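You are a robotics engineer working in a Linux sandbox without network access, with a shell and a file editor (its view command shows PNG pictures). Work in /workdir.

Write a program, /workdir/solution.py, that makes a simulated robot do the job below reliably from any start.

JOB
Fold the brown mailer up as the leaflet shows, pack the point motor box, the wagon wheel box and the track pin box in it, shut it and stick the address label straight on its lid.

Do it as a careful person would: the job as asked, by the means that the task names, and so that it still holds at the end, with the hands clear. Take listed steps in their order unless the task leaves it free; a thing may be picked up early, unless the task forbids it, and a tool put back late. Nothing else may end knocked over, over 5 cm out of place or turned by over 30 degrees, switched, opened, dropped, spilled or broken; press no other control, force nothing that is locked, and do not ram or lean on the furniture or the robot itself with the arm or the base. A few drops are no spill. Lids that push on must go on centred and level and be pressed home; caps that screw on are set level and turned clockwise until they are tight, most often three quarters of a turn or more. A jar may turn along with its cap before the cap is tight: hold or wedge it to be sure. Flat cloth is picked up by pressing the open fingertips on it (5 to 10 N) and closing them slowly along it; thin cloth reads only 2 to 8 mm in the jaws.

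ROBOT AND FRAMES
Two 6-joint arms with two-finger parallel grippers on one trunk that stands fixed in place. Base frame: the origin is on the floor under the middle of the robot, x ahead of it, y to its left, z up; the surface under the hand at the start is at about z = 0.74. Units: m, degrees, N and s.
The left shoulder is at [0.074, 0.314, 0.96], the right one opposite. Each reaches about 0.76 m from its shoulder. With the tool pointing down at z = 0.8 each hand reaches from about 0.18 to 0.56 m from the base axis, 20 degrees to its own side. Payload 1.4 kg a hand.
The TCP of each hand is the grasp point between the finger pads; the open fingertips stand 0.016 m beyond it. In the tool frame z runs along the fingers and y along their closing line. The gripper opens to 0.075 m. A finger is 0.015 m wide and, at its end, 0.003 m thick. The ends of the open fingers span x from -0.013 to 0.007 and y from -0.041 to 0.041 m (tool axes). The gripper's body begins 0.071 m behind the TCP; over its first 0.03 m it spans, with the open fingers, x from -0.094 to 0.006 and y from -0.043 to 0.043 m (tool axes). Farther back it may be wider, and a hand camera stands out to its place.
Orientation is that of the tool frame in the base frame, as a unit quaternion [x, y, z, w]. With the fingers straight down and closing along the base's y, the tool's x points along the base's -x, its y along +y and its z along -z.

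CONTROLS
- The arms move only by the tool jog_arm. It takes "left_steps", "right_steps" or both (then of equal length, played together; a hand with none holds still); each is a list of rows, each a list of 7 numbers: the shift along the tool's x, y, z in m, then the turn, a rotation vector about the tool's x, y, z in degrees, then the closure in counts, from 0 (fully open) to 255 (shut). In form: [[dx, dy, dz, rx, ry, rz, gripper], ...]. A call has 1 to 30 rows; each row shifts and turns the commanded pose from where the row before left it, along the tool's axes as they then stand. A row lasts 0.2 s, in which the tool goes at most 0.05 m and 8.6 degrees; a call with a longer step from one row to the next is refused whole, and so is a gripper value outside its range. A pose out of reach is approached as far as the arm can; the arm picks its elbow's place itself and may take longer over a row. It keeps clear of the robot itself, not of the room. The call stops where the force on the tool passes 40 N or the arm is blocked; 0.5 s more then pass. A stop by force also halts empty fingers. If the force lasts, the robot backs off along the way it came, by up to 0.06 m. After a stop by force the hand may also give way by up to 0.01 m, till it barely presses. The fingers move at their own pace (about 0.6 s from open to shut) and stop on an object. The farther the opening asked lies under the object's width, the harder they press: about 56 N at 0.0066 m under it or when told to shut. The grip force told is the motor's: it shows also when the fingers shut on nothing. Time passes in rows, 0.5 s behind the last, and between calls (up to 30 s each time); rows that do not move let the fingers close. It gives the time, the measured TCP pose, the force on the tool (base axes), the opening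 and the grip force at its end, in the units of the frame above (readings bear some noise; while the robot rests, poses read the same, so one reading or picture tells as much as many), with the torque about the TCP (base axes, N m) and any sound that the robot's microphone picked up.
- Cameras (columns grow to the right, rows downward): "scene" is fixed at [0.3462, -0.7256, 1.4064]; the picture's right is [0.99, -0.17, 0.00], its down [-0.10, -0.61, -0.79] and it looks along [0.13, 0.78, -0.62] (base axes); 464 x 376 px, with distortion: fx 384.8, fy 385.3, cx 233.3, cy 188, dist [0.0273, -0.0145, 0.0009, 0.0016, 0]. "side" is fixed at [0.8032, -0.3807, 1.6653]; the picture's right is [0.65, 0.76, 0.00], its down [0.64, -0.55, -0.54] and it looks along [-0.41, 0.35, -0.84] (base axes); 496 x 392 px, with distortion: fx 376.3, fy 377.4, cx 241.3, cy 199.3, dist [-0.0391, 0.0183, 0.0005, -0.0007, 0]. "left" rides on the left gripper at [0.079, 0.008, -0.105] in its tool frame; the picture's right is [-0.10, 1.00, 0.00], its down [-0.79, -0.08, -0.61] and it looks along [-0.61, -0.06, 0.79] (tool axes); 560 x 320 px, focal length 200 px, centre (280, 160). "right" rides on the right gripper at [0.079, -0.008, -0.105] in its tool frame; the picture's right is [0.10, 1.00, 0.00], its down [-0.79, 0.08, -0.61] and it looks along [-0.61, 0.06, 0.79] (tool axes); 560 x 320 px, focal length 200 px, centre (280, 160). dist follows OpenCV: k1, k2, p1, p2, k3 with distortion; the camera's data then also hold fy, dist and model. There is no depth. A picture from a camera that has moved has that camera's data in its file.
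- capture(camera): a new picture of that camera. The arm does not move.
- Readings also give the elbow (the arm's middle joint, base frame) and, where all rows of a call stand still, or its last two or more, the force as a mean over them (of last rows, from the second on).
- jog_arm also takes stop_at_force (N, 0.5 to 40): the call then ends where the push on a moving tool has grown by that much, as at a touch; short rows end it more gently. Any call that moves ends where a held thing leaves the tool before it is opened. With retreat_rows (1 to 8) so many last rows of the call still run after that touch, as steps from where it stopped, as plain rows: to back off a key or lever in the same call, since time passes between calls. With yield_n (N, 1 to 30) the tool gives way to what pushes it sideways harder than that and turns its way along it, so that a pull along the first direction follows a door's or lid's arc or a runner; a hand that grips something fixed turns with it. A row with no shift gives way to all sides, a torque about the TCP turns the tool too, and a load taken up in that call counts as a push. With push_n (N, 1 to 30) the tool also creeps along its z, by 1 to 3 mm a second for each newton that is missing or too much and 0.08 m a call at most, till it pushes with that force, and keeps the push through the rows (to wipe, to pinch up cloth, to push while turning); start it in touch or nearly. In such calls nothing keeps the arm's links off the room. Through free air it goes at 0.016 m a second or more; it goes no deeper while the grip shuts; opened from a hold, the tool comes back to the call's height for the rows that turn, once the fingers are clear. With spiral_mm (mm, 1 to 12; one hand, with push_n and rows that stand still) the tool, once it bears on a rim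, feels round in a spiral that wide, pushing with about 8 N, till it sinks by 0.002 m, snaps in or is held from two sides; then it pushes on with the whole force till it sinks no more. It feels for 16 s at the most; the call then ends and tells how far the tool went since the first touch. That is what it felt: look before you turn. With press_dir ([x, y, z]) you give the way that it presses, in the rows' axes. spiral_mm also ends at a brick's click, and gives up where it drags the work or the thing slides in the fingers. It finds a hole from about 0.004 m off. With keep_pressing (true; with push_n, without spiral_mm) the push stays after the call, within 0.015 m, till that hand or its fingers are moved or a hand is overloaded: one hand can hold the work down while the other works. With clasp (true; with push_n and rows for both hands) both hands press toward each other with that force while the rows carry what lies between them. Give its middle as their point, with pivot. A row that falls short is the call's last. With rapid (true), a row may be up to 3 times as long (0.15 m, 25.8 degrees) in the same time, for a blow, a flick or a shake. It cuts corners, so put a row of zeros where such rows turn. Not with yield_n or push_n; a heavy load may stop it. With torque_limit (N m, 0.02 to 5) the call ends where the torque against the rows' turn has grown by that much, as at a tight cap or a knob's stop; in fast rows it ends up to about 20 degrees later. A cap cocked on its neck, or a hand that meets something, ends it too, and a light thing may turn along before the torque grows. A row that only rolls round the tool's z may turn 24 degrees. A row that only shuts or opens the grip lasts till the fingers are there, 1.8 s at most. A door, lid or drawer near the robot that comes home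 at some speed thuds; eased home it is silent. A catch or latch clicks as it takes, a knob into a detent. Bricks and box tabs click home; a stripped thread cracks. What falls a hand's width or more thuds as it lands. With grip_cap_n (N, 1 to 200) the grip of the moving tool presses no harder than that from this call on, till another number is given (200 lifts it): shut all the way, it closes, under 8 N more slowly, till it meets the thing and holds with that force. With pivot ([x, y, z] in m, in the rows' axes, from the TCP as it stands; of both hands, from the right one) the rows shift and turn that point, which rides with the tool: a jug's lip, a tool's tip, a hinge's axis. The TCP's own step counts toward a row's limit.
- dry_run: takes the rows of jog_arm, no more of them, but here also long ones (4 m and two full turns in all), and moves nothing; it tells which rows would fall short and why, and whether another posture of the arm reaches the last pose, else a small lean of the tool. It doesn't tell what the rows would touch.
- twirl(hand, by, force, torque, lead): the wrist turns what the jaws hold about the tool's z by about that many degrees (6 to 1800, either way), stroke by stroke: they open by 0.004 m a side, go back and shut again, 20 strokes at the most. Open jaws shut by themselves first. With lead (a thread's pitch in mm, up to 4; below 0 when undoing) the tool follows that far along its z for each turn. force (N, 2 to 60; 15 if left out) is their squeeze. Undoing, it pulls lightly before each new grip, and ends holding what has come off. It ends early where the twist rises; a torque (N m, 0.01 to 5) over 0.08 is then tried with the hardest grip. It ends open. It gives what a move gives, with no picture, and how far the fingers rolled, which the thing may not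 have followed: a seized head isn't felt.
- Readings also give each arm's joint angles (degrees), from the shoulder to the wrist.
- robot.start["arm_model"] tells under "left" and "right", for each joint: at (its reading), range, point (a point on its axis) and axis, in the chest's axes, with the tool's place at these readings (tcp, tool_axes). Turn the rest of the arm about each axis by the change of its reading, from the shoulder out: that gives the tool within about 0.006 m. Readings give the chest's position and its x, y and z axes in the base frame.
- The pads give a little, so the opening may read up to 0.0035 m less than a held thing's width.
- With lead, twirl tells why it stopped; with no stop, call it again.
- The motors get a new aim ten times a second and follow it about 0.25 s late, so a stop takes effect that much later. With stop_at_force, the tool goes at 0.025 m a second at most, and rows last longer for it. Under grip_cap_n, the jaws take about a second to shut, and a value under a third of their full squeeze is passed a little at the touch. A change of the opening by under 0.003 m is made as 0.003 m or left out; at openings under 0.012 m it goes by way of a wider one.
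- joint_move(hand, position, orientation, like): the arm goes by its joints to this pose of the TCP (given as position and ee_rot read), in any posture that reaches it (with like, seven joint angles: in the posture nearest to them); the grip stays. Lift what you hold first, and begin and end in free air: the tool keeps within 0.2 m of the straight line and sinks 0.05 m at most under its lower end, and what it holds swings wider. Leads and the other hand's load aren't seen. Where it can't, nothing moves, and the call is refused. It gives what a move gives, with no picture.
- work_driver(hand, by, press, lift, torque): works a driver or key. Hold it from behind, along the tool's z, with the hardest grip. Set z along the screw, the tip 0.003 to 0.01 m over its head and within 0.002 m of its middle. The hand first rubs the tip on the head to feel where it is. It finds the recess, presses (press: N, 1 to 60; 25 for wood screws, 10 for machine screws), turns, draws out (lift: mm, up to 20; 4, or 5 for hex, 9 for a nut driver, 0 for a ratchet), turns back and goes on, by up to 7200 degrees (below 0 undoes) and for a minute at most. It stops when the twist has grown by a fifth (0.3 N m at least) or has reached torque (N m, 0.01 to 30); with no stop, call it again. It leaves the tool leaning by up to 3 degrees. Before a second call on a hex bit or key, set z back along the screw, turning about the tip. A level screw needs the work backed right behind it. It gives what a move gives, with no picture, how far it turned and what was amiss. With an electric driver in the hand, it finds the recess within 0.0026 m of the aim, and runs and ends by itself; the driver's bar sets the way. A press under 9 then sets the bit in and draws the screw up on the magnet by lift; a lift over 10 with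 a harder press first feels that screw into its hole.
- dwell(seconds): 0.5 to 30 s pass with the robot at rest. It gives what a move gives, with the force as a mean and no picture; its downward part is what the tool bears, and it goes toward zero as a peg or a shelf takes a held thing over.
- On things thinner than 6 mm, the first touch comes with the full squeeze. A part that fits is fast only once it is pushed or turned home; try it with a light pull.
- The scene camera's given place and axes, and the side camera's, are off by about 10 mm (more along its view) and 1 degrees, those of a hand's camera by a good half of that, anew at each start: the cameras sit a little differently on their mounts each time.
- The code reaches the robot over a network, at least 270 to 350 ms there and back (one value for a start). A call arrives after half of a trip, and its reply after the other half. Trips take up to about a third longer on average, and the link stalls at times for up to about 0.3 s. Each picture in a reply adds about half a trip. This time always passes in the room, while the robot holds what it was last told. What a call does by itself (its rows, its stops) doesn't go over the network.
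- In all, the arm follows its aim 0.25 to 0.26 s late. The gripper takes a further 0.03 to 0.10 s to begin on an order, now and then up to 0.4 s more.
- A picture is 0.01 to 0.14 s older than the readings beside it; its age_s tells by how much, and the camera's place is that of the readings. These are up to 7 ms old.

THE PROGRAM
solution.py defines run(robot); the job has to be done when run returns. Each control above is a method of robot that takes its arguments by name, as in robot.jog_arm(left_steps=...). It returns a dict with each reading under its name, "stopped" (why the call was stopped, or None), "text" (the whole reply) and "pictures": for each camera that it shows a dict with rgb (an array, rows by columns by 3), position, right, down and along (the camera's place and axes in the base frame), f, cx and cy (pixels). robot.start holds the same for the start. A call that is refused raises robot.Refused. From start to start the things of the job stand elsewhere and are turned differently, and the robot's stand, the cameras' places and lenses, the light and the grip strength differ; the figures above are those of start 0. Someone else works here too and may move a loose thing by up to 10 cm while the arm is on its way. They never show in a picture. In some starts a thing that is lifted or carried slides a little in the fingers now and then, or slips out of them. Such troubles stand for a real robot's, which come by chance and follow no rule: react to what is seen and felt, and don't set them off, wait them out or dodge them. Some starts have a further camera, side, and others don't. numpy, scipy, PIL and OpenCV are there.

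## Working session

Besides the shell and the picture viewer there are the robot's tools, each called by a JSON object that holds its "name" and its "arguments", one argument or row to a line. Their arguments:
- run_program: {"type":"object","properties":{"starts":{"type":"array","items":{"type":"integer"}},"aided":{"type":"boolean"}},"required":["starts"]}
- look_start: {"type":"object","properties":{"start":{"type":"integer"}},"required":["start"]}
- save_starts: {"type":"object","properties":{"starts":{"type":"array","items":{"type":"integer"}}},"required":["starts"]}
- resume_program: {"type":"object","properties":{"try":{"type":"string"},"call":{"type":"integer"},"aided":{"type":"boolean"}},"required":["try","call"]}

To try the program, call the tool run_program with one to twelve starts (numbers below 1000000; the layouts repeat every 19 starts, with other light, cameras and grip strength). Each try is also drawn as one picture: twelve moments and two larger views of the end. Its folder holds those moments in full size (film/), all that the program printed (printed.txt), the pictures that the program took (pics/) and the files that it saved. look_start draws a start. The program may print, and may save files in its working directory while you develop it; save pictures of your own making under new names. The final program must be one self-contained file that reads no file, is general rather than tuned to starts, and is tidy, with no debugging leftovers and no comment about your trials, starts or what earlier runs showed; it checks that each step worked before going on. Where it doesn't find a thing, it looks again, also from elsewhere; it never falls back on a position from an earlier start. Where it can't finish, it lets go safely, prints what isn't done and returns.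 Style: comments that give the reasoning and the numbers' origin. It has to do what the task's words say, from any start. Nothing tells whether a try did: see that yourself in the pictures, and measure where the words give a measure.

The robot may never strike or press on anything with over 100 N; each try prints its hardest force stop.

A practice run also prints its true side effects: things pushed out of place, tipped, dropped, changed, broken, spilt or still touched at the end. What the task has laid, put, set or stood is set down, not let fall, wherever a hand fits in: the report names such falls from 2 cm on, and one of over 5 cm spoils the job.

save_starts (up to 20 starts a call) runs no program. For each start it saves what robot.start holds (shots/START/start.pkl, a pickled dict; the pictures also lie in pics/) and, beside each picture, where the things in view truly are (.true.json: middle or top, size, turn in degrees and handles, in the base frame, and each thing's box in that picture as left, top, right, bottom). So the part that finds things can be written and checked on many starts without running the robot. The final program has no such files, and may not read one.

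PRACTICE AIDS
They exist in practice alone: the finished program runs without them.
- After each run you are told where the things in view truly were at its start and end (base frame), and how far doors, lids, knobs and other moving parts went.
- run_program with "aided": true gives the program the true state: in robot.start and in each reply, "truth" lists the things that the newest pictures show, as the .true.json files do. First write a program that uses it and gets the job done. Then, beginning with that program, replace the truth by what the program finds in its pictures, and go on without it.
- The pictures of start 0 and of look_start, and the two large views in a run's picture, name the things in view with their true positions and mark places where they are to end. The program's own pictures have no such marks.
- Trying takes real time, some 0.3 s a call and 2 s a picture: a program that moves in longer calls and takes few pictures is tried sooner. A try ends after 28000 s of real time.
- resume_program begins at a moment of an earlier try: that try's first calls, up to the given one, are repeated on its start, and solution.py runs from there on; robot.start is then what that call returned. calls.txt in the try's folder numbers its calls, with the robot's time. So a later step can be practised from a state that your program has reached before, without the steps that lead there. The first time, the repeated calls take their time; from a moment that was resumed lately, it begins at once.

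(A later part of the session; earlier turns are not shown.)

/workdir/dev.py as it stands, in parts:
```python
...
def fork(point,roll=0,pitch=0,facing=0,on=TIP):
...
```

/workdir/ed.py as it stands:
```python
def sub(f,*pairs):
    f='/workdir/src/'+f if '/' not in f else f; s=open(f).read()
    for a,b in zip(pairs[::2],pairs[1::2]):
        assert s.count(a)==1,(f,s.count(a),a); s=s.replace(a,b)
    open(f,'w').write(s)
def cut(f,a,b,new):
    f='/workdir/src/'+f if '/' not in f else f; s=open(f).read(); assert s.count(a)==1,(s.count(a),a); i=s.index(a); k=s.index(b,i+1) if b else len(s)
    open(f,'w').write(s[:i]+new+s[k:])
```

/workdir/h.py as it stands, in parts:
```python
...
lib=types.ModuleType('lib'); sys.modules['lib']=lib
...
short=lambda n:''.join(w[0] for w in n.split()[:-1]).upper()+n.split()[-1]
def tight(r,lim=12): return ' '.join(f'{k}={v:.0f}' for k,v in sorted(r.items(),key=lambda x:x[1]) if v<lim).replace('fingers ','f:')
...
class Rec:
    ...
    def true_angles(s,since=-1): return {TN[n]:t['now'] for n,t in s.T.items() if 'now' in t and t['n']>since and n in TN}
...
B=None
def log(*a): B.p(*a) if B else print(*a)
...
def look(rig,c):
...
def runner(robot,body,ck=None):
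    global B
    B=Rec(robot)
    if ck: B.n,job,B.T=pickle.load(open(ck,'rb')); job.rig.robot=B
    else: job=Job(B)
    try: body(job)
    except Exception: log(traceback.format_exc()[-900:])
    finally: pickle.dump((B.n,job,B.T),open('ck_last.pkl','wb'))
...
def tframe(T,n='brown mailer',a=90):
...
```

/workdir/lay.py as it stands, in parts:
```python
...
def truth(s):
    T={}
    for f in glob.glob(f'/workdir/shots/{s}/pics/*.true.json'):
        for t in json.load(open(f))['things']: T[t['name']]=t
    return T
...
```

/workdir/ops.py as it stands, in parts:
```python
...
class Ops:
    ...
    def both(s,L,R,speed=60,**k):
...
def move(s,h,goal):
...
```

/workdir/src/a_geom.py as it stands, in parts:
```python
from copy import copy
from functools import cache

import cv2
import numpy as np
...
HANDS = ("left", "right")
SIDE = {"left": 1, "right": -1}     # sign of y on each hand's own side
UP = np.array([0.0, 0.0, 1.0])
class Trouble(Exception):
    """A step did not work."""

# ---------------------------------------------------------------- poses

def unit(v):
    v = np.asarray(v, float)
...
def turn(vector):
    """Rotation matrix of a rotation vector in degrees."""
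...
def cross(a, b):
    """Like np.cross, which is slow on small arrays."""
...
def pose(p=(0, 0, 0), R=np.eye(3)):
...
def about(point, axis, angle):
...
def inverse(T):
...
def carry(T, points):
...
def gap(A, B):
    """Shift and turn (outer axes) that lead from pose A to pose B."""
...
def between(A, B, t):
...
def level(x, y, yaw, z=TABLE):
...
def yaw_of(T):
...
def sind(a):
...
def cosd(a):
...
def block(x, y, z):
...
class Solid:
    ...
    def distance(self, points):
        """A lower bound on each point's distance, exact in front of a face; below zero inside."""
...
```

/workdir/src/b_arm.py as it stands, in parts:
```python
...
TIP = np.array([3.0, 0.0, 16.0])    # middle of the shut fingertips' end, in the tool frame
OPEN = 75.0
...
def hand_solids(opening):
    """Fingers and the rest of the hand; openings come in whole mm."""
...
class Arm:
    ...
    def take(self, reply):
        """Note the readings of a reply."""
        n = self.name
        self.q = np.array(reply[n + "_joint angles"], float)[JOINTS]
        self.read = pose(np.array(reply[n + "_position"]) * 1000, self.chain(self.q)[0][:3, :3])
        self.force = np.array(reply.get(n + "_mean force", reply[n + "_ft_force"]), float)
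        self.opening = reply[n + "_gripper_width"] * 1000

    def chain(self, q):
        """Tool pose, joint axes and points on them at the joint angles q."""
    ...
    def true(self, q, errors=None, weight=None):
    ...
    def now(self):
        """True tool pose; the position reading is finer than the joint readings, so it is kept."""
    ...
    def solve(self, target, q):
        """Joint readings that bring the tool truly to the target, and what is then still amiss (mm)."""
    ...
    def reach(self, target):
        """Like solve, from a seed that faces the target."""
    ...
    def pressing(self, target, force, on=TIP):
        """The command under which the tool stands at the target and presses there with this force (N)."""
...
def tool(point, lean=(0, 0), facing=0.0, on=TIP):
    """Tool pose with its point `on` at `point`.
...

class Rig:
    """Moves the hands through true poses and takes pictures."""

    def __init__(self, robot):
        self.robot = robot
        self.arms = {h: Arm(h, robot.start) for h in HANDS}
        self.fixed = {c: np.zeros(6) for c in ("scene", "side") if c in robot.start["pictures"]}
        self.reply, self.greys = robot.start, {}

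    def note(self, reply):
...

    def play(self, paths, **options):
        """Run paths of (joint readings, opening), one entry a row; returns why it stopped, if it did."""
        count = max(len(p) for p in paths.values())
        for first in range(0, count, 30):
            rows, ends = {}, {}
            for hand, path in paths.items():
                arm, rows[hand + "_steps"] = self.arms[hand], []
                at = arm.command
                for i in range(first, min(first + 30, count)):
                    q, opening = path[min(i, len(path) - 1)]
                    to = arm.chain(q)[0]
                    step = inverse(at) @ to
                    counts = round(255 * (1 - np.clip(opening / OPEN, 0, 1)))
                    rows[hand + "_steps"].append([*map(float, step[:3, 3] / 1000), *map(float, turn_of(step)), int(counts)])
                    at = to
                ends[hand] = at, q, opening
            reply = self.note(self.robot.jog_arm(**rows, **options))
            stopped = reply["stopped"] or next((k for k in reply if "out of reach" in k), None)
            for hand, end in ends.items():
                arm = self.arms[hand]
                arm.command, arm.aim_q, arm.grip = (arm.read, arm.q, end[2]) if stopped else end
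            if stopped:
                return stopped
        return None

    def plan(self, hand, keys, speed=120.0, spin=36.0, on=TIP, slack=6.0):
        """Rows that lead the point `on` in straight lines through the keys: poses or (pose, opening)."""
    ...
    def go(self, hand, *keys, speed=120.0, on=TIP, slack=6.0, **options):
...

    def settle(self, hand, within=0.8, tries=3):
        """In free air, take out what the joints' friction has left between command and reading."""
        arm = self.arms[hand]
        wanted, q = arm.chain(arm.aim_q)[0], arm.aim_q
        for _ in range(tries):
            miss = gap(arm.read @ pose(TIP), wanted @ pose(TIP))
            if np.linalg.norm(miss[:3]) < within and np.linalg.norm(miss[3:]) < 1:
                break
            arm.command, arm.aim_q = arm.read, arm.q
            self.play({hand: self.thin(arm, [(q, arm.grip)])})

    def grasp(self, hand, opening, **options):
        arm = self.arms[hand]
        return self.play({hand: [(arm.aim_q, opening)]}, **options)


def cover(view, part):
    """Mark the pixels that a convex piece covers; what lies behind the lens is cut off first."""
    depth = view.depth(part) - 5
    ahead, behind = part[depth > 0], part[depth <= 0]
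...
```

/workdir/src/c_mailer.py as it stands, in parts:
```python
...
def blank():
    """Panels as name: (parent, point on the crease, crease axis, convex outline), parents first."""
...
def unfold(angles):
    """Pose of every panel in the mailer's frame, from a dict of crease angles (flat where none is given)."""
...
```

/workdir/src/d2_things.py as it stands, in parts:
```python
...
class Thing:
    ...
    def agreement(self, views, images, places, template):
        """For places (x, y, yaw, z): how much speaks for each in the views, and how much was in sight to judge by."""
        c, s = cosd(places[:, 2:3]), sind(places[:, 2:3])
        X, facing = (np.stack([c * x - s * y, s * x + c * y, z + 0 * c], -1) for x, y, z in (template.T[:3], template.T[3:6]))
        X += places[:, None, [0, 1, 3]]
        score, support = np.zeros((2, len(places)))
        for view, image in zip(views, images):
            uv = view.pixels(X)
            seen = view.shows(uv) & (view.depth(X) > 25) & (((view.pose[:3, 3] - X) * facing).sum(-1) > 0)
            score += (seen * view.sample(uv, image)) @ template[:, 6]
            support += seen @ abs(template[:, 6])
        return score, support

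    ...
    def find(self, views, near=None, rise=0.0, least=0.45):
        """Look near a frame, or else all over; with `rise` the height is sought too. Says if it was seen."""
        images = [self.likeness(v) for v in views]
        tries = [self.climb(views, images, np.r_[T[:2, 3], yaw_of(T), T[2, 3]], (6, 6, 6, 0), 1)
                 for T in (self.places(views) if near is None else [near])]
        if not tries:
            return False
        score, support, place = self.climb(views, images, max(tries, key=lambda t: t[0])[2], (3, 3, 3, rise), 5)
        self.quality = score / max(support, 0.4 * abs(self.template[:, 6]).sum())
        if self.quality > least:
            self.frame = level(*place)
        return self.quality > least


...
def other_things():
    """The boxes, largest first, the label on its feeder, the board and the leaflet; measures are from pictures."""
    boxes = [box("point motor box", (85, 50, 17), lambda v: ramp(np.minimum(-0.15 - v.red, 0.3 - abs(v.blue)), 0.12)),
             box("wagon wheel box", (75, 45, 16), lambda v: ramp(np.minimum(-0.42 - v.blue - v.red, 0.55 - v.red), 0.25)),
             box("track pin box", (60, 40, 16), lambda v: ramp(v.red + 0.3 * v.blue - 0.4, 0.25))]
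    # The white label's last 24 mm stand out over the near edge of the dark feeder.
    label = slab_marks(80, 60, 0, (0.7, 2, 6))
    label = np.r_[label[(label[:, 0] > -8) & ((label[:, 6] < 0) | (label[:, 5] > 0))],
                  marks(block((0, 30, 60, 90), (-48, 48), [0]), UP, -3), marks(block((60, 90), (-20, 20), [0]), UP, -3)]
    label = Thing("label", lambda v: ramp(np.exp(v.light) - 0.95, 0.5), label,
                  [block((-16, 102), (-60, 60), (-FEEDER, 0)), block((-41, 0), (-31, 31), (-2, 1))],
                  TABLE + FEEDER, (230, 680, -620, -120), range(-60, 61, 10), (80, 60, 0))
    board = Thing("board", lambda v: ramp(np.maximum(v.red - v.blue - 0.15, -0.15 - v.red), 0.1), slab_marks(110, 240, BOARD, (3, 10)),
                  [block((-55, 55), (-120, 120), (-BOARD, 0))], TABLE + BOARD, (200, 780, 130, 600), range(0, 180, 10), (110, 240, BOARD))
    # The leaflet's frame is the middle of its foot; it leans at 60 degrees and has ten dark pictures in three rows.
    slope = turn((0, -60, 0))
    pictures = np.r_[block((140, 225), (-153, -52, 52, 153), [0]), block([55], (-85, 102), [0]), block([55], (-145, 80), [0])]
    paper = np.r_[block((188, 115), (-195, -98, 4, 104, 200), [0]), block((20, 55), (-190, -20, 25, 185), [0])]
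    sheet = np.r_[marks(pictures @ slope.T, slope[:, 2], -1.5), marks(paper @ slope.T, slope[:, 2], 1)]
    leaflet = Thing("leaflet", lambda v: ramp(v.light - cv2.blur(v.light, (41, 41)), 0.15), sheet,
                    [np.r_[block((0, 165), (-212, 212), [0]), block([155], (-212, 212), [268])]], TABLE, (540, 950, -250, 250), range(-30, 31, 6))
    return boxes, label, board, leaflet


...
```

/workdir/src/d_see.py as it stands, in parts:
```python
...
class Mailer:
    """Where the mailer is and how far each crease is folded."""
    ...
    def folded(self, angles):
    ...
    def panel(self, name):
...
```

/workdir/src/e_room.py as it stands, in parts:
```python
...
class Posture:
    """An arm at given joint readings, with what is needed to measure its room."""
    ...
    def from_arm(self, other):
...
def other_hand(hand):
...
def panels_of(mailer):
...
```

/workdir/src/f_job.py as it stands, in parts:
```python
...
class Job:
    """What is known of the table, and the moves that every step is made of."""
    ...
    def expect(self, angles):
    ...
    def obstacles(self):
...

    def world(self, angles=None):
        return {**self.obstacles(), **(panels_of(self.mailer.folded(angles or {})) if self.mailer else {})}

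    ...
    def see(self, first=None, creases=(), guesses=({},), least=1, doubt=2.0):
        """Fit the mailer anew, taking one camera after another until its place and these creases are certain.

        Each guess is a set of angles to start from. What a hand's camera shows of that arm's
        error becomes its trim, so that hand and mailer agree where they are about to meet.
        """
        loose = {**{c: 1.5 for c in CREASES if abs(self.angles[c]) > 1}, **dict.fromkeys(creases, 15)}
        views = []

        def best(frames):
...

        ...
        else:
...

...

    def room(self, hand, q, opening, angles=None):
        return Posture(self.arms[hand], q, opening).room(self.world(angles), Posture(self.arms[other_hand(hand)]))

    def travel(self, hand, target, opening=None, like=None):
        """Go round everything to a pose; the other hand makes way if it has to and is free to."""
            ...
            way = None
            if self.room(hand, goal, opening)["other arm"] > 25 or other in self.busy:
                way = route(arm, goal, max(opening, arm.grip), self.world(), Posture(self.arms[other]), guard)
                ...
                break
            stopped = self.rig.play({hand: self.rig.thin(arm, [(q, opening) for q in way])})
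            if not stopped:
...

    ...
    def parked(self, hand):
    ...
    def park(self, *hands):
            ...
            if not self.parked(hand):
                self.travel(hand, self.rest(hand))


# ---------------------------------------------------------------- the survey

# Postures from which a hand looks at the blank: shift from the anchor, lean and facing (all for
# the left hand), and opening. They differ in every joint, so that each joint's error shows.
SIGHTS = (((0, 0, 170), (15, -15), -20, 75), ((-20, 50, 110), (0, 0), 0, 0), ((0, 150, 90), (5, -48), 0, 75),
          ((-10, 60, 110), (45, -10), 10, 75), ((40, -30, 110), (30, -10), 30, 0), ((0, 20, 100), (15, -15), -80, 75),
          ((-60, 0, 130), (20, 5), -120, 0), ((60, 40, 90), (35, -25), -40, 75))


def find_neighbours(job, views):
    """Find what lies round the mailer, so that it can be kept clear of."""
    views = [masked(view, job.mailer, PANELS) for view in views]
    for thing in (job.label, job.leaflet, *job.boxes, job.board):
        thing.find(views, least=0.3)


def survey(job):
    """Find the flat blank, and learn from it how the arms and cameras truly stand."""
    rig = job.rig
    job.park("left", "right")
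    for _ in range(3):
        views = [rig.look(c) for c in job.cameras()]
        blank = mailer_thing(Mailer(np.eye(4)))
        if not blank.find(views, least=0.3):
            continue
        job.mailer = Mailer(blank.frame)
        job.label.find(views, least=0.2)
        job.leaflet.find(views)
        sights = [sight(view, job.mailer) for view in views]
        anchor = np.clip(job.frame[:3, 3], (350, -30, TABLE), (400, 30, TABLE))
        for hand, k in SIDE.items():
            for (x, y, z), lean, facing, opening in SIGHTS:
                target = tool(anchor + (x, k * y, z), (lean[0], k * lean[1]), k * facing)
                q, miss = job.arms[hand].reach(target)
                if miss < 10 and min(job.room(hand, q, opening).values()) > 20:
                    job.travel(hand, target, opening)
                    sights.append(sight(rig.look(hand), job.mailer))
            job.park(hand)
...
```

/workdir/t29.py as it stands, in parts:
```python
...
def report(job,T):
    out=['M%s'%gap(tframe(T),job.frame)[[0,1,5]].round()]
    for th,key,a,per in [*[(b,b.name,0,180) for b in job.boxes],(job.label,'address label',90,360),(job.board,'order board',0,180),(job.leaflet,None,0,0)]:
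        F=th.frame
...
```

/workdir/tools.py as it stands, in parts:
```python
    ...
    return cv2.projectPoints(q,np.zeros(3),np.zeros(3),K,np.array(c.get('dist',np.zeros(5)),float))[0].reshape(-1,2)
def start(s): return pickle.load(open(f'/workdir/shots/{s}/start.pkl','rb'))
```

View /workdir/v/a.png

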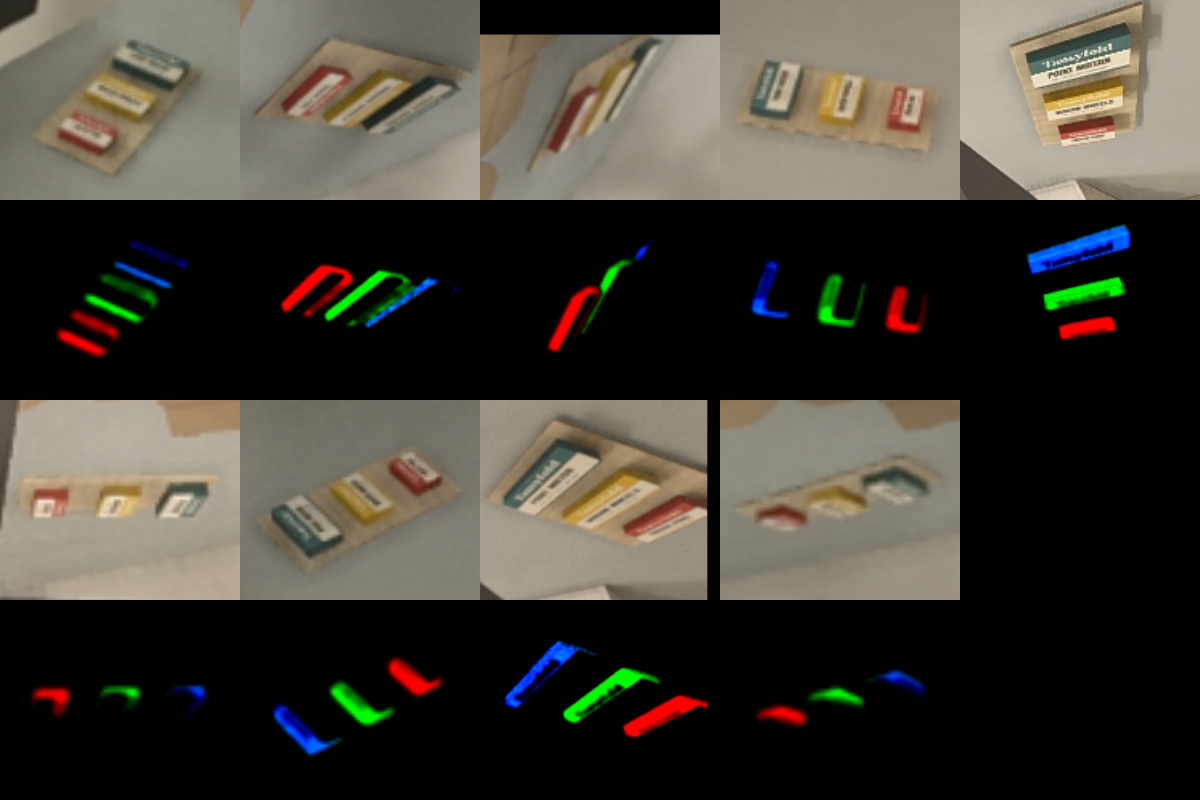

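```bash
cd /workdir; python3 - <<'E'
from ed import *
sub('d2_things.py','''            score += (seen''','''            seen = seen * np.minimum(view.f[0] / np.maximum(view.depth(X), 25), 1.2) ** 2     # a near view tells more
            score += (seen''','0.4 * abs(self.template','0.05 * abs(self.template',
'-0.15 - v.red, 0.3 - abs(v.blue)), 0.12)','-0.1 - v.red, 0.3 - abs(v.blue)), 0.08)','-0.42 - v.blue - v.red, 0.55 - v.red), 0.25)','-0.3 - v.blue - v.red, 0.55 - v.red), 0.2)')
sub('a_geom.py','''

# ---------------------------------------------------------------- poses''','''

class Defeat(Exception):
    """A step did not work however often it was tried."""


# ---------------------------------------------------------------- poses''')
sub('b_arm.py','''class Rig:''','''def fork(point, roll=0.0, pitch=0.0, facing=0.0, on=TIP):
    """Like tool, but pitched forward within the jaws' plane, then rolled to the left, then turned."""
    R = turn((0, 0, facing)) @ turn((roll, 0, 0)) @ turn((0, -pitch, 0)) @ np.diag([-1.0, 1.0, -1.0])
    return pose(np.asarray(point, float) - R @ np.asarray(on, float), R)


def astride(point, along, camera):
    """Tool pose with the fingertips at `point`, the fingers `along` and the camera on that side of them."""
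    z = unit(along)
    y = unit(cross(z, np.asarray(camera, float)))
    R = np.array([cross(y, z), y, z]).T
    return pose(np.asarray(point, float) - R @ TIP, R)


def raised(T, height):
    return pose((0, 0, height)) @ T


def withdrawn(T, distance):
    return T @ pose((0, 0, -distance))


class Rig:''',
'''    def play(self, paths, **options):
        """Run paths of (joint readings, opening), one entry a row; returns why it stopped, if it did."""''',
'''    def play(self, paths, may_stop=False, **options):
        """Run paths of (joint readings, opening), one entry a row; returns why it stopped, if it did and may."""''',
'''            if stopped:
                return stopped
''','''            if stopped and not may_stop:
                raise Trouble(f"the move was stopped: {stopped}")
            if stopped:
                return stopped
''','''    def settle(self''','''    def both(self, keys, speed):
        return self.play({hand: self.plan(hand, mine, speed) for hand, mine in keys.items()})

    def wait(self, seconds):
        self.note(self.robot.dwell(seconds=seconds))

    def bear(self, hand, force):
        """Lower or raise the command until the hand bears down with this force; it takes about 3 N a mm."""
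        arm = self.arms[hand]
        for _ in range(6):
            miss = force - arm.force[2]
            if abs(miss) < 1 + 0.12 * force:
                return
            self.go(hand, raised(arm.true(arm.aim_q), -np.clip(miss / 3, -4, 4)), speed=25)
        raise Trouble(f"the {hand} hand feels nothing to bear on")

    def touch(self, hand, target, on=TIP, force=6.0):
        """Set the point `on` down where the target has it touch, and take the height felt for the true one."""
        arm = self.arms[hand]
        self.go(hand, arm.pressing(target, -force * UP, on), speed=25, on=on)
        self.bear(hand, force)
        error = carry(target, on)[2] - carry(arm.now(), on)[2]
        arm.trim = raised(arm.trim, error)
        arm.aim_q = arm.solve(arm.pressing(arm.now(), -arm.force[2] * UP, on), arm.q)[0]
        arm.command = arm.chain(arm.aim_q)[0]
        return error

    def settle(self''',
'''    def grasp(self, hand, opening, **options):
        arm = self.arms[hand]
        return self.play({hand: [(arm.aim_q, opening)]}, **options)''','''    def grasp(self, hand, opening, **options):
        return self.play({hand: [(self.arms[hand].aim_q, opening)]}, **options)

    def pinch(self, hand, least, most):
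        """Shut the jaws and check by their opening that they hold what they should."""
        self.grasp(hand, 0)
        if not least <= self.arms[hand].opening <= most:
            raise Trouble(f"the {hand} hand has shut to {self.arms[hand].opening:.0f} mm, not on what it should hold")''',
'''        self.opening = reply[n + "_gripper_width"] * 1000
''','''        self.opening = reply[n + "_gripper_width"] * 1000
        self.squeeze = reply[n + "_grasp_force"]
''')
sub('f_job.py','''for q in way])})''','''for q in way])}, may_stop=True)''',
'''{c: 1.5 for c in CREASES if abs(self.angles[c]) > 1}''','''{c: 1.5 for c in CREASES if self.mailer.panel(c)[2, 2] < 0.999}''',
'''                self.travel(hand, self.rest(hand))
''','''                self.travel(hand, self.rest(hand))

    def approach(self, hand, key, opening, like=None, **looking):
        """Go to the pose that `key` gives for the mailer as it then is, and look again from there."""
        for _ in range(3):
            target = key()
            self.travel(hand, target, opening, like)
            self.see(hand, **looking)
            if np.linalg.norm(gap(target, key())) < 12:
                self.rig.go(hand, key(), slack=15)
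                return self.rig.settle(hand)
        raise Trouble("the mailer does not stay where it was seen")

    def feasible(self, hand, options, opening, ignore=(), margin=8.0):
        """The first of the options (value, [(pose, angles), ...]) whose poses are in reach and clear, else the best."""
        arm, rated = self.arms[hand], []
        for value, keys in options:
            worst, q = margin, arm.reach(keys[0][0])[0]
            for target, angles in keys:
                q, miss = arm.solve(target, q)
                room = Posture(arm, q, opening).room(self.world(angles))
                worst = min(worst, margin - miss + 0.5, *(v for n, v in room.items() if not n.startswith(("fingers table", *ignore))))
            if worst >= margin:
                return value
            rated.append((worst, value))
        return max(rated, key=lambda r: r[0])[1]

    # ---- holding and letting go

    def hold(self, hand, spots, force, against, shapes=({},)):
        """Press the blank down with the shut fingertips, in a posture that leaves room for the other hand's poses."""
        arm, other, k = self.arms[hand], self.arms[other_hand(hand)], SIDE[hand]
        q = other.reach(against[0])[0]
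        postures = [Posture(other, q := other.solve(T, q)[0], 50) for T in against]
        worlds = [self.world(shape) for shape in shapes]

        def key(choice, z):
            inward, spot, forward, facing = choice
            return self.frame @ tool((*spot, z), (forward, -k * inward), -k * facing)

        def room(choice):
            q, miss = arm.reach(key(choice, 12))
            mine = Posture(arm, q, 0)
            rooms = [v + 12 * n.startswith("fingers") for world in worlds for n, v in mine.room(world).items()]
            return min(20 - miss, *rooms, *(mine.from_arm(p) - 5 for p in postures))

        rated = []
        for choice in product((12, 25, 40), spots, (5, -5, 15), (0, 45, 90)):
            rated.append((room(choice), choice))
            if rated[-1][0] > 16:
                break
        choice = max(rated)[1]
        self.approach(hand, lambda: key(choice, 16), 0)
        self.busy.add(hand)
        self.rig.touch(hand, key(choice, CARD + 1), force=force)

    def lift(self, hand, height=25):
        here = self.arms[hand].now()
        self.rig.go(hand, here, raised(here, height), slack=30)
        self.busy.discard(hand)

    def release(self, hand, opening=16, distance=45):
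        """Open the jaws and draw the fingers straight back."""
        self.rig.grasp(hand, opening, may_stop=True)
        self.rig.go(hand, withdrawn(self.arms[hand].true(self.arms[hand].aim_q), distance), slack=40)
        self.busy.discard(hand)

    def let_go(self):
        """After a mishap: free both hands and take them out of the way."""
        self.busy.clear()
        for hand, arm in self.arms.items():
            if not self.parked(hand):
                here = arm.now()
                self.rig.go(hand, (here, min(arm.opening + 14, OPEN)), may_stop=True, slack=40)
                self.rig.go(hand, raised(withdrawn(here, 30), 12), speed=60, may_stop=True, slack=60)
            arm.load = None
        self.park()

    def insist(self, what, act, check, tries=4):
        """Act until the check says that it has worked."""
        upset = False
        for attempt in range(tries + 1):
            try:
                if upset:
                    self.let_go()
                if attempt and check():
                    return
                upset = False
                if attempt < tries:
                    act()
            except (Trouble, self.rig.robot.Refused) as trouble:
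                print(f"{what}: {trouble}")
                upset = True
        raise Defeat(what)

    # ---- where to work

    def station(self, nominal, leeway, shapes=({},), hands=(), front=45.0):
        """A frame near the nominal (x, y, yaw) at which the mailer's shapes and these hand poses clear its neighbours.

        The table must reach `front` mm nearer than its middle. Where the mailer will do as it lies, that is the answer.
        """
        outlines = [np.vstack([carry(T, SLABS[n].points[::3]) for n, T in unfold({**self.angles, **s}).items()]) for s in ({}, *shapes)]
        grips = [carry(inverse(self.frame) @ T, solid.points[::3]) for T, opening in hands for solid in hand_solids(opening)]
        points, here = np.vstack(outlines + grips), np.r_[self.frame[:2, 3], yaw_of(self.frame)]

        def crowding(place, points, margin):
            return sum(max(margin - solid.distance(carry(inverse(T) @ level(*place), points)).min(), 0) ** 2
                       for solid, T in self.obstacles().values()) / 9

        def cost(place):
            on_the_way = sum(crowding(here + t * (place - here), outlines[0], 6) for t in (0.3, 0.65))
            return ((((place - nominal) / leeway) ** 2).sum() + crowding(place, points, 16) + on_the_way
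                    + max(self.edge + front - place[0], 0) ** 2 / 16)

        moves = block(*[(-1, 0, 1)] * 3) * leeway
        place = min([here, *(nominal + 1.5 * moves)], key=cost)
        for scale in (1, 1, 0.5, 0.5, 0.25, 0.25):
            place = min(place + scale * moves, key=cost)
        return self.frame if cost(here) < cost(place) + 1.5 else level(*place)
''')
sub('a_geom.py','from functools import cache\n','from functools import cache\nfrom itertools import product\n')
E
cat > src/g_tray.py <<'E'


# ---------------------------------------------------------------- folding the tray

FINGERS_ON_CARD = tuple("fingers " + name for name in PANELS)


def between_frames(start, goal):
    count = 2 + int(abs(yaw_of(goal) - yaw_of(start)) / 6)
    return [between(start, goal, t) for t in np.linspace(0, 1, count)[1:]]


def shift_mailer(job, choose, move):
    """Bring the mailer to the place that `choose` picks, by the given way of moving it."""
    def check():
        job.see()
        return np.linalg.norm(gap(job.frame, choose()) * (1, 1, 1, 1, 1, 3)) < 9

    if choose() is not job.frame:
        job.insist("moving the mailer", lambda: move(job, choose()), check)


def slide(job, goal):
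    """Move the blank with a fingertip of each hand pressed on a side wall, which still lies flat."""
    rig = job.rig

    def key(hand, z, frame=None):
        # Where the blank lies near the robot the hands lean forward less, to keep their cameras off the stand.
        forward = np.interp(min(job.frame[0, 3], goal[0, 3]), (250, 330), (-5, 15))
        spot = carry(job.frame if frame is None else frame, (25, SIDE[hand] * 128, z))
        return tool(spot, (forward, -15 * SIDE[hand]), -35 * SIDE[hand])

    for hand in HANDS:
        job.approach(hand, lambda: key(hand, 16), 0)
        job.busy.add(hand)
    for hand in HANDS:
        rig.touch(hand, key(hand, CARD + 1), force=7)
    # The soft wrists trail by up to 30 mm, so the commands are led on until the readings have arrived.
    lead = {hand: job.arms[hand].true(job.arms[hand].aim_q) @ inverse(key(hand, CARD + 1)) for hand in HANDS}
    lead = {hand: carry(T, key(hand, CARD + 1)[:3, 3]) - key(hand, CARD + 1)[:3, 3] for hand, T in lead.items()}
    frames = between_frames(job.frame, goal)
    for _ in range(3):
        rig.both({hand: [pose(lead[hand]) @ key(hand, CARD + 1, frame) for frame in frames] for hand in HANDS}, 60)
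        miss = {hand: (carry(key(hand, CARD + 1, goal), TIP) - carry(job.arms[hand].now(), TIP)) * (1, 1, 0) for hand in HANDS}
        if max(map(np.linalg.norm, miss.values())) < 2.5:
            break
        lead, frames = {hand: lead[hand] + miss[hand] for hand in HANDS}, [goal]
    job.mailer = Mailer(goal, job.angles)
    rig.both({hand: [arm.now(), raised(arm.now(), 25)] for hand, arm in job.arms.items()}, 100)
    job.busy.clear()


class Flap:
    """A panel that is raised off the table: a frame on its crease, the side (y) that it lies to, and its width."""

    def __init__(self, job, name, hand, x, y, yaw, side, width):
        self.job, self.name, self.hand, self.side, self.width = job, name, hand, side, width
        self.on_mailer = level(x, y, yaw, 0)

    @property
    def crease(self):
        return self.job.frame @ self.on_mailer

    def key(self, out, z, lean, pitch, on):
        """The hand across the crease, leaning outward, with its point `on` so far out and up."""
        return self.crease @ fork((0, self.side * out, z), -self.side * lean, pitch, 0, on)


def nip(job, flap, pitch=0.0, top=28.0):
    """Give a flat flap its first few degrees.

    No finger gets under card that lies on the table. So one fingertip stands hard on the crease,
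    the other is squeezed against the cut edge, and the hand rocks about the first.
    """
    rig, hand, k, r = job.rig, flap.hand, flap.side, flap.width
    arm, opening = job.arms[hand], min(r + 3, OPEN)
    outer, inner = TIP + (0, k * opening / 2, 0), TIP - (0, k * (opening / 2 + 1.5), 0)
    edge = np.array([np.interp(pitch, (0, 3), (0, 5)), 0, 0])       # pitched, the tip stands on its corner

    job.approach(hand, lambda: flap.key(r + 6, 12, 6, pitch, outer), opening)
    rig.touch(hand, flap.key(r + 6, 0, 6, pitch, outer + edge), outer + edge)
    rig.go(hand, flap.key(r + 6, 0.5, 6, pitch, outer + edge), flap.key(r - 1.5, 0.5, 6, pitch, outer + edge), speed=20, on=outer)
    stance = flap.key(r - 1, 0, np.degrees(CARD / opening), pitch, outer + edge)
    rig.go(hand, arm.pressing(stance, -8 * UP, TIP), arm.pressing(stance, -24 * UP, 0.8 * inner + 0.2 * outer), speed=25)
    for less in (6, 9, 12, 15):     # beyond about 8 N the inner tip would slip
        rig.grasp(hand, opening - less)
        if arm.squeeze > 4.5:
            break

    def rocked(angle):
        T = about(carry(stance, inner), flap.crease[:3, 0], k * angle) @ stance
        return arm.pressing(T, -np.interp(angle, (0, 14), (24, 14)) * UP, inner)

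    rig.go(hand, *map(rocked, np.linspace(0, top, 4)[1:]), speed=25, on=inner, slack=25)
    rig.go(hand, rocked(0.4 * top), speed=25, on=inner, slack=25)
    rig.grasp(hand, min(opening + 4, OPEN))
    here, away = arm.now(), k * flap.crease[:3, 1]
    rig.go(hand, here, pose(4 * away + 6 * UP) @ here, pose(6 * away + 25 * UP) @ here, speed=40, slack=25)
    job.see(hand, [flap.name], [{flap.name: a} for a in (0, 8)], doubt=1.2)


def fold_key(flap, angle, top, opening, lean, pitches):
    """The hand whose outer pad carries the flap at this angle, on the way from where it rests to `top`."""
    r = flap.width
    depth = np.clip((r * sind(flap.job.angles[flap.name]) - 1) / cosd(lean), 6, 14)
    # At first the flap's edge rests on the pad; once the flap is steeper than the finger, the tip bears on its face.
    steep = angle > 90 - lean
    out = r - np.interp(angle, (90 - lean, 110 - lean), (depth, max(depth, 13))) if steep else r
    return flap.key(out * cosd(angle) + CARD / 2 * sind(angle), out * sind(angle) + CARD / 2 * (1 - cosd(angle)),
                    np.interp(angle, (90 - lean, max(top, 100)), (lean, 0)), np.interp(angle, (20, 110), pitches),
                    TIP + (0, flap.side * opening / 2, 0 if steep else -depth))


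def fold(job, flap, top, spots, opening, force, pitches=(0, 0)):
    """Get a finger under a flap that stands a little off the table, and bend it over to `top`; the other hand holds."""
    rig, hand, k, arm = job.rig, flap.hand, flap.side, job.arms[flap.hand]
    pad, start = TIP + (0, k * opening / 2, 0), max(job.angles[flap.name], np.degrees(5.8 / flap.width))

    def outside(lean, out, up):
        return pose(k * out * flap.crease[:3, 1] + up * UP) @ fold_key(flap, start, top, opening, lean, pitches)

    def pushed(angle, force):
        push = (0, -k * (force * sind(angle) + cosd(angle) * (angle < 60)), force * cosd(angle))
        return arm.pressing(key(angle), flap.crease[:3, :3] @ push, pad)

    def key(angle):
        return fold_key(flap, angle, top, opening, lean, pitches)

    lean = job.feasible(hand, [(a, [(outside(a, 14, 0), {})]) for a in (28, 24, 20, 15)], opening, FINGERS_ON_CARD)
    job.hold(other_hand(hand), spots, 18, [key(a) for a in (60, 110, top)], [{flap.name: a} for a in (90, 120, top)])
    job.approach(hand, lambda: outside(lean, 14, 12), opening)
    rig.go(hand, outside(lean, 10, 0), speed=50, on=pad)
    rig.settle(hand)
    rig.go(hand, outside(lean, 0, 0), speed=50, on=pad)
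    rig.go(hand, *(pushed(a, force) for a in np.linspace(start, top, 2 + int((top - start) / 14))[1:]), speed=60, on=pad)
    for _ in range(3):
        rig.go(hand, pose(carry(key(top), pad) - carry(arm.now(), pad)) @ arm.true(arm.aim_q), speed=30, on=pad)
    rig.go(hand, *(pushed(a, 0) for a in np.linspace(top, kept(top) - 15, 5)), speed=80, on=pad)
    job.expect({flap.name: kept(top)})
    rig.go(hand, pose(5 * k * flap.crease[:3, 1] + 40 * UP) @ arm.true(arm.aim_q), slack=20)
    job.lift(other_hand(hand))


def kept(peak):
    """The angle that this card keeps after a crease has been bent to `peak`; the rest springs back."""
    return 0.6 * (peak - 12)


def stand_up(job, flap, wanted, least, others=(), **how):
    """Nip and overbend a flat flap until it stands by itself at about the wanted angle."""
    name, tops = flap.name, [12 + wanted / 0.6]

    def act():
        if job.angles[name] < 4:
            nip(job, flap)
        if job.angles[name] > 65:
            tops.append(min(tops[-1] + (wanted - job.angles[name]) / 0.6, 172))
        if job.angles[name] >= 4:
            fold(job, flap, tops[-1], **how)

    def check():
        guesses = [{name: a, **dict.fromkeys(others, b)} for a, b in ((0, 0), (8, 0), (30, 0), (55, 0), (80, 0), (88, -15), (88, -35))]
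        job.see(flap.hand, [name, *others], guesses, least=2, doubt=2.5)
        return job.angles[name] >= least

    job.insist(f"folding the {name} panel", act, check, 6)


def ear_flap(job, hand):
    return Flap(job, hand + " back ear", hand, 87, SIDE[hand] * EAR_Y, 0, SIDE[hand], 52.1)


def ear_key(job, back, pitch, at=(95, 36)):
    """The right hand on the upright right back ear, by which the back wall is turned."""
    ear = unfold({"back": back, "right back ear": 90})["right back ear"]
    return job.frame @ fork(carry(ear, (at[0], -EAR_Y - at[1], CARD / 2)), 0, pitch, 0, (3, 0, 7))


def stroke(job, peak, at=(95, 36)):
    """Pinch the ear and pitch the hand with it: the grip is rigid, so the wall turns and the floor stays down.

    The wall gets as near to `peak` as the hand's pitch allows. Returns the poses by the wall's angle, and that angle.
    """
    rig, start = job.rig, job.angles["back"]

    def pitch(angle, choices):
        options = [(p, [(ear_key(job, angle, p, at), {"back": angle}), (withdrawn(ear_key(job, angle, p, at), 10), {"back": angle})])
                   for p in choices]
        return job.feasible("right", options, 10, ("fingers right back ear", "fingers back", "fingers right outer"), 5)

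    last = pitch(peak, range(55, 20, -3))
    first = pitch(start, np.arange(max(last - peak + start, -24), 30, 3))
    peak = min(peak, start + last - first)

    def key(angle):
        return ear_key(job, angle, first + angle - start, at)

    job.approach("right", lambda: withdrawn(key(start), 35), 22, creases=["back"] if start else [])
    start = job.angles["back"]
    rig.go("right", key(start))
    rig.settle("right")
    rig.pinch("right", 0.8, 4.5)
    job.busy.add("right")
    rig.go("right", *(raised(key(a), -1) for a in np.linspace(start, peak, 8)[1:]), speed=50)
    job.expect({"back": peak})
    return key, peak


def raise_back(job):
    """Bend the back wall until it rests at over 33 degrees: less, and the lid's weight would tip the blank."""
    def act():
        key, peak = stroke(job, 97)
        rest = 24 + 0.48 * (peak - 59)      # less than card keeps, for the lid hangs on it
        job.rig.go("right", *(raised(key(a), -1) for a in np.linspace(peak, rest, 5)[1:]), speed=50)
        job.expect({"back": rest})
        job.release("right", 16, 35)

    def check():
        job.see("right", ["back"], [{"back": a} for a in (0, 12, 24, 36)], least=2, doubt=1)
        return job.angles["back"] > 36

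    job.insist("raising the back wall", act, check, 6)


def front_ear_key(job, hand, angle, out=37.0):
    """From above on a front ear, with the camera toward its crease, so that the last joint turns it."""
    k = SIDE[hand]
    ear = job.mailer.folded({hand + " front ear": angle}).panel(hand + " front ear")
    return ear @ astride((-HALF_X - 47, k * (EAR_Y + out), CARD / 2), (1, 0, 0), (0, -k, 0))


def turn_front_ear(job, hand):
    rig, name, k = job.rig, hand + " front ear", SIDE[hand]

    def key(angle):
        return front_ear_key(job, hand, angle)

    def act():
        # The wrist turns no farther back than 12 degrees, so the open jaws first gather the ear in.
        first, top = max(job.angles[name], 12), 162

        def over():
            return pose(carry(front_ear_key(job, hand, job.angles[name], 34), TIP) - carry(key(first), TIP)) @ key(first)

        job.hold(other_hand(hand), [(0, -k * 130), (20, -k * 140)], 16, [key(a) for a in (first, 60, 110, 140, top)])
        job.approach(hand, lambda: withdrawn(over(), 45), 50, creases=[name], doubt=4)
        rig.go(hand, over(), (key(first), 12), speed=50)
        rig.pinch(hand, 0.8, 4.5)
        rig.go(hand, *map(key, np.linspace(first, top, 13)[1:]))
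        rig.wait(1)
        rig.go(hand, *map(key, np.linspace(top, 90, 7)[1:]))
        job.expect({name: 90})
        job.release(hand)
        job.lift(other_hand(hand))

    def check():
        job.see(hand, [name, "front"], [{name: a} for a in (-30, 0, 30, 60, 90)], least=2)
        return job.angles[name] > 82

    job.insist(f"turning the {name} in", act, check)


def drag(job, goal):
    """Move the mailer by its upright front wall."""
    def key():
        return job.mailer.panel("front") @ astride((-HALF_X - 48, 24, CARD / 2), (1, 0, 0), (0, 1, 0))

    job.approach("left", lambda: withdrawn(key(), 45), 30)
    job.rig.go("left", key())
    job.rig.pinch("left", 0.8, 4.5)
    carry_along(job, "left", key, goal)
    job.release("left", 20)


def carry_along(job, hand, key, goal):
    keys = []
    for frame in between_frames(job.frame, goal):
        job.mailer = Mailer(frame, job.angles)
        keys.append(key())
    job.rig.go(hand, *keys, speed=70)
    job.rig.settle(hand, 1.5)


def fold_ends(job):
    """Front and back walls up and the four ears in."""
    nips = [(ear_flap(job, hand).key(58, 0, 28, 0, TIP + (0, k * 27, 0)), 55) for hand, k in SIDE.items()]
    nips = [(inverse(job.frame) @ T, w) for T, w in nips]
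    shift_mailer(job, lambda: job.station((345, 0, 0), (25, 45, 7), hands=nips), slide)
    for hand, k in SIDE.items():
        stand_up(job, ear_flap(job, hand), 90, 82, spots=[(90, -k * 45), (40, -k * 50), (30, -k * 125)], opening=50, force=2)
    yield "ears"
    raise_back(job)
    shift_mailer(job, lambda: job.station((430, 0, 0), (12, 45, 7), [{"back": 33}], front=138), slide)
    yield "back"
    stand_up(job, Flap(job, "front", "left", -HALF_X, 30, -90, -1, 72.6), 88.5, 86, [hand + " front ear" for hand in HANDS],
             spots=[(10, -55), (25, -55), (25, -40)], opening=30, force=2.5, pitches=(10, 36))
    yield "front"
    for hand in HANDS:
        turn_front_ear(job, hand)
    yield "twisted"
E
python3 - <<'E'
from ed import *
sub('f_job.py','carry(inverse(self.frame) @ T, solid.points[::3])','carry(T, solid.points[::3])','and these hand poses clear','and these hand poses (in its frame) clear')
E
cat >> h.py <<'E'
lib.print=lambda *a: log('  !!',*a)
SPY=set()
_play=Rig.play
def play(rig,paths,*a,**k):
    r=_play(rig,paths,*a,**k); f=sys._getframe(1)
    while f.f_code.co_filename.endswith('b_arm.py'):
        if f.f_code.co_name in('settle','bear'): return r
        f=f.f_back
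    if B and f.f_code.co_qualname.split('.<')[0] in SPY:
        h=next(iter(paths)); arm=rig.arms[h]; n=B.n; rig.look(h); A=B.true_angles(n); ch={c:x for c,x in A.items() if abs(x-LAST.get(c,0))>1.5}; LAST.update(ch)
        log(f'     {n} L{f.f_lineno} {h[0]}',carry(inverse(JOB.frame)@arm.now(),TIP).round(),arm.force.round(),f'w{arm.opening:.0f} g{arm.squeeze:.0f}',' '.join(f'{short(c)}={x:.0f}' for c,x in ch.items()))
    return r
LAST={}; Rig.play=play
_touch=Rig.touch
def touch(rig,h,*a,**k):
    e=_touch(rig,h,*a,**k)
    if abs(e)>1.5: log('   touch',h,e,rig.arms[h].force.round())
    return e
Rig.touch=touch
class DryRobot:
    class Refused(Exception): pass
def dry(s,body,d=None,lim=6):
    """kinematic dry run from a calibrated job"""
    job=pickle.load(open(d,'rb'))[1] if d else layout(s); rig=job.rig; rig.robot=DryRobot; rig.robot.start=pickle.load(open(f'/workdir/shots/{s%19}/start.pkl','rb')); worst={}
    def fake(paths,*a,**k):
        f=sys._getframe(1)
        while f.f_code.co_filename.endswith('b_arm.py'): f=f.f_back
        for i in range(max(map(len,paths.values()))):
            for h,p in paths.items():
                a=rig.arms[h]; a.q,a.grip=p[min(i,len(p)-1)]; a.aim_q=a.q; a.opening=a.grip; a.command=a.read=a.chain(a.q)[0]; a.force=np.zeros(3); a.squeeze=9
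            if i%2==0:
              for h in paths:
                for n,v in job.room(h,rig.arms[h].q,rig.arms[h].grip).items():
                    if n!='fingers table' and n not in FINGERS_ON_CARD and v<lim: key=f.f_code.co_qualname.split('.<')[0]+':'+h[0]+':'+n; worst[key]=min(v,worst.get(key,99))
    def fsee(first=None,creases=(),guesses=({},),**k):
        if sys._getframe(1).f_code.co_name=='nip': job.expect(guesses[-1])
        if 'left front ear' in creases and 'right front ear' in creases and job.angles['front']>80: job.expect({'left front ear':-30,'right front ear':-30})
    rig.play=fake; rig.wait=rig.bear=lambda *a,**k:None; rig.touch=lambda h,T,*a,**k:rig.go(h,T); rig.pinch=lambda h,*a:rig.grasp(h,0); job.see=fsee; out=[]
    try:
        for tag in body(job): out.append(f'{tag}({job.frame[0,3]:.0f},{job.frame[1,3]:.0f},{yaw_of(job.frame):.0f})')
    except Exception as e: out.append(traceback.format_exc()[-400:] if not isinstance(e,Defeat) else 'DEFEAT '+str(e))
    print(s,' '.join(out),'|',tight(worst,lim),flush=True); return job
def layout(s):
    import lay2; return lay2.make(s)
E
python3 - <<'E'
s=open('/workdir/h.py').read()
s=s.replace("    global B\n","    global B,JOB\n").replace("    try: body(job)\n","    JOB=job\n    try:\n        for tag in body(job) or (): check(job,tag)\n")
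open('/workdir/h.py','w').write(s)
E
cat > lay2.py <<'E'
from h import *
def truth(s):
    T={}
    for f in glob.glob(f'/workdir/shots/{s}/pics/*.true.json'):
        for t in json.load(open(f))['things']: T[t['name']]=t
    return T
def make(s):
    st=pickle.load(open(f'/workdir/shots/{s}/start.pkl','rb')); job=Job(type('R',(),{'start':st,'capture':staticmethod(lambda camera:st)})); T=truth(s)
    job.mailer=Mailer(tframe(T)); job.edge=min(carry(P,SLABS[n].points)[:,0].min() for n,P in zip(PANELS,job.mailer.panels))+20
    for b in job.boxes: b.frame=raised(tframe(T,b.name,0),8)
    job.board.frame=raised(job.boxes[1].frame,-16); job.label.frame=tframe(T,'address label',90)
    p=f'/workdir/shots/{s}/leaf.pkl'
    if not os.path.exists(p): job.leaflet.find([job.rig.look(c) for c in st['pictures']]); pickle.dump(job.leaflet.frame,open(p,'wb'))
    job.leaflet.frame=pickle.load(open(p,'rb'))
    for h,a in job.arms.items(): a.q=a.aim_q=a.reach(job.rest(h))[0]; a.command=a.read=a.chain(a.q)[0]
    return job
E
cat > dr.py <<'E'
from h import *
import multiprocessing as mp
def f(s):
    def body(job):
        for n in sys.argv[1].split(','): yield from getattr(lib,n)(job)
    dry(s,body)
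if __name__=='__main__': mp.Pool(2).map(f,[int(x) for x in sys.argv[2:]] or range(19),1)
E
export OMP_NUM_THREADS=1 OPENBLAS_NUM_THREADS=1; time python3 dr.py fold_ends 0 1 6 10 2>&1 | cut -c1-420
```

```text
0 ears(345,0,0) back(430,0,0) front(430,0,0) twisted(430,0,0) | raise_back:r:tuck=-25 raise_back:r:lid=-18 raise_back:r:right wing=-16 slide:r:right wing=1 slide:l:left wing=1 nip:l:other arm=5
1 ears(345,0,0) back(427,22,0) front(427,22,0) twisted(427,22,0) | raise_back:r:tuck=-25 raise_back:r:lid=-18 raise_back:r:right wing=-16 Job.travel:l:stand=-12 Job.approach:l:stand=-12 dry:l:stand=-10 slide:l:stand=-4 slide:r:right wing=-0 slide:l:left wing=4
10 ears(345,0,0) back(430,0,0) front(430,0,0) twisted(430,0,0) | raise_back:r:tuck=-25 raise_back:r:lid=-18 raise_back:r:right wing=-16 slide:r:right wing=1 slide:l:left wing=1 nip:l:other arm=5
6 ears(314,-45,0) back(433,-11,-2) front(433,-11,-2) twisted(433,-11,-2) | raise_back:r:tuck=-23 slide:r:right wing=-17 raise_back:r:lid=-17 raise_back:r:right wing=-17 slide:r:lid=-17 dry:r:stand=-14 Job.approach:r:stand=-12 slide:r:tuck=-11 slide:r:stand=-9 slide:l:left wing=-7 Job.travel:r:stand=4
real	0m16.756s
user	0m32.307s
sys	0m0.223s
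```

```bash
cd /workdir; python3 - <<'E'
from ed import *
sub('f_job.py','''    def world(self, angles=None):
        return {**self.obstacles(), **(panels_of(self.mailer.folded(angles or {})) if self.mailer else {})}''',
'''    def world(self, mailer=None):
        return {**self.obstacles(), **(panels_of(mailer or self.mailer) if self.mailer else {})}''',
'''    def room(self, hand, q, opening, angles=None):
        return Posture(self.arms[hand], q, opening).room(self.world(angles),''','''    def room(self, hand, q, opening):
        return Posture(self.arms[hand], q, opening).room(self.world(),''',
'["other arm"] > 25 or other in self.busy:','["other arm"] > 70 or other in self.busy or self.parked(other):',
'[(pose, angles), ...]','[(pose, mailer), ...]','for target, angles in keys:','for target, mailer in keys:','room(self.world(angles))\n                worst','room(self.world(mailer))\n                worst',
'worlds = [self.world(shape) for','worlds = [self.world(self.mailer.folded(shape)) for')
sub('g_tray.py','[(outside(a, 14, 0), {})]','[(outside(a, 14, 0), job.mailer)]',
'''        options = [(p, [(ear_key(job, angle, p, at), {"back": angle}), (withdrawn(ear_key(job, angle, p, at), 10), {"back": angle})])
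                   for p in choices]''','''        options = [(p, [(withdrawn(ear_key(job, angle, p, at), d), job.mailer.folded({"back": angle})) for d in (0, 10)]) for p in choices]''')
cut('g_tray.py','    def key(hand, z, frame=None):','    for hand in HANDS:\n        job.approach','''    def stance(hand, x, forward, facing):
        k = SIDE[hand]
        return lambda z, frame: tool(carry(frame, (x, k * 128, z)), (forward, -12 * k), -facing * k)

    def choose(hand):
        options = [stance(hand, *choice) for choice in product((0, 25, -25, 45), (12, 0, -10, 25), (0, 40, 80, 110))]
        return job.feasible(hand, [(s, [(s(16, m.frame), m) for m in (job.mailer, Mailer(goal, job.angles))]) for s in options], 0)

    def key(hand, z, frame=None):
        return stances[hand](z, job.frame if frame is None else frame)

    stances = {hand: choose(hand) for hand in HANDS}
''')
sub('g_tray.py','''    lead = {hand: job.arms[hand].true(job.arms[hand].aim_q) @ inverse(key(hand, CARD + 1)) for hand in HANDS}
    lead = {hand: carry(T, key(hand, CARD + 1)[:3, 3]) - key(hand, CARD + 1)[:3, 3] for hand, T in lead.items()}
''','''    lead = {hand: (arm.true(arm.aim_q) - key(hand, CARD + 1))[:3, 3] * UP for hand, arm in job.arms.items()}
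''')
sub('/workdir/h.py',"if n!='fingers table' and n not in FINGERS_ON_CARD and v<lim:","if n!='fingers table' and n not in FINGERS_ON_CARD and v<lim and not(n in PANELS and h in job.busy and 'raise_back' in f.f_code.co_qualname):")
E
export OMP_NUM_THREADS=1 OPENBLAS_NUM_THREADS=1; time python3 dr.py fold_ends 2>&1 | sed -E 's/ front\([^)]*\) twisted\([^)]*\)//' | cut -c1-250
```

```text
0 ears(345,0,0) back(430,0,0) | 
1 ears(345,0,0) back(427,22,0) | slide:r:right wing=5
2 ears(345,0,0) back(430,-22,0) | fold:l:other arm=4 slide:l:left wing=5
3 ears(364,0,0) back(454,0,0) | 
4 ears(345,0,0) back(436,0,0) | slide:l:left wing=5 slide:r:right wing=5
5 ears(345,-11,0) back(430,-34,4) | slide:l:left wing=3 fold:l:other arm=5 slide:r:right wing=6
6 ears(314,-45,0) back(433,-11,-2) | slide:r:right wing=-15 slide:r:lid=-10 slide:l:left wing=-3 slide:r:tuck=2
7 ears(345,22,0) back(430,56,0) | slide:r:right wing=6
8 ears(370,0,0) back(457,0,0) | 
  !! turning the left front ear in: the left hand cannot reach [339.  45. 788.], by 8 mm
  !! turning the left front ear in: the left hand cannot reach [339.  45. 788.], by 8 mm
  !! turning the left front ear in: the left hand cannot reach [339.  45. 788.], by 8 mm
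  !! turning the left front ear in: the left hand cannot reach [339.  45. 788.], by 8 mm
9 ears(345,0,0) back(424,-68,5) front(424,-68,5) DEFEAT turning the left front ear in | fold:l:other arm=-3 Job.lift:r:other arm=2 slide:l:left back ear=5
10 ears(345,0,0) back(430,0,0) | 
11 ears(326,0,0) back(430,0,0) | slide:r:right wing=-6 slide:l:left wing=-6
12 ears(345,0,0) back(430,0,0) | 
13 ears(358,0,0) back(448,0,0) | 
14 ears(326,0,2) back(430,-56,-2) | slide:l:lid=-10 slide:l:left wing=-10 slide:l:left back ear=6
15 ears(326,0,0) back(430,0,0) | slide:l:left wing=-6 slide:r:right wing=-6
16 ears(320,0,0) back(430,0,0) | slide:r:right wing=-5 slide:l:left wing=-5
  !! folding the front panel: the left hand cannot reach [393. -76. 732.], by 27 mm
  !! folding the front panel: the left hand cannot reach [393. -76. 732.], by 27 mm
  !! folding the front panel: the left hand cannot reach [393. -76. 732.], by 27 mm
  !! folding the front panel: the left hand cannot reach [393. -76. 732.], by 27 mm
  !! folding the front panel: the left hand cannot reach [393. -76. 732.], by 27 mm
  !! folding the front panel: the left hand cannot reach [393. -76. 732.], by 27 mm
17 ears(351,-22,0) back(445,-101,2) DEFEAT folding the front panel | slide:l:lid=-2 slide:l:left wing=-1 slide:l:left back ear=1
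18 ears(339,0,0) back(430,11,0) | slide:r:right wing=3
real	1m30.743s
user	2m49.864s
sys	0m0.579s
```

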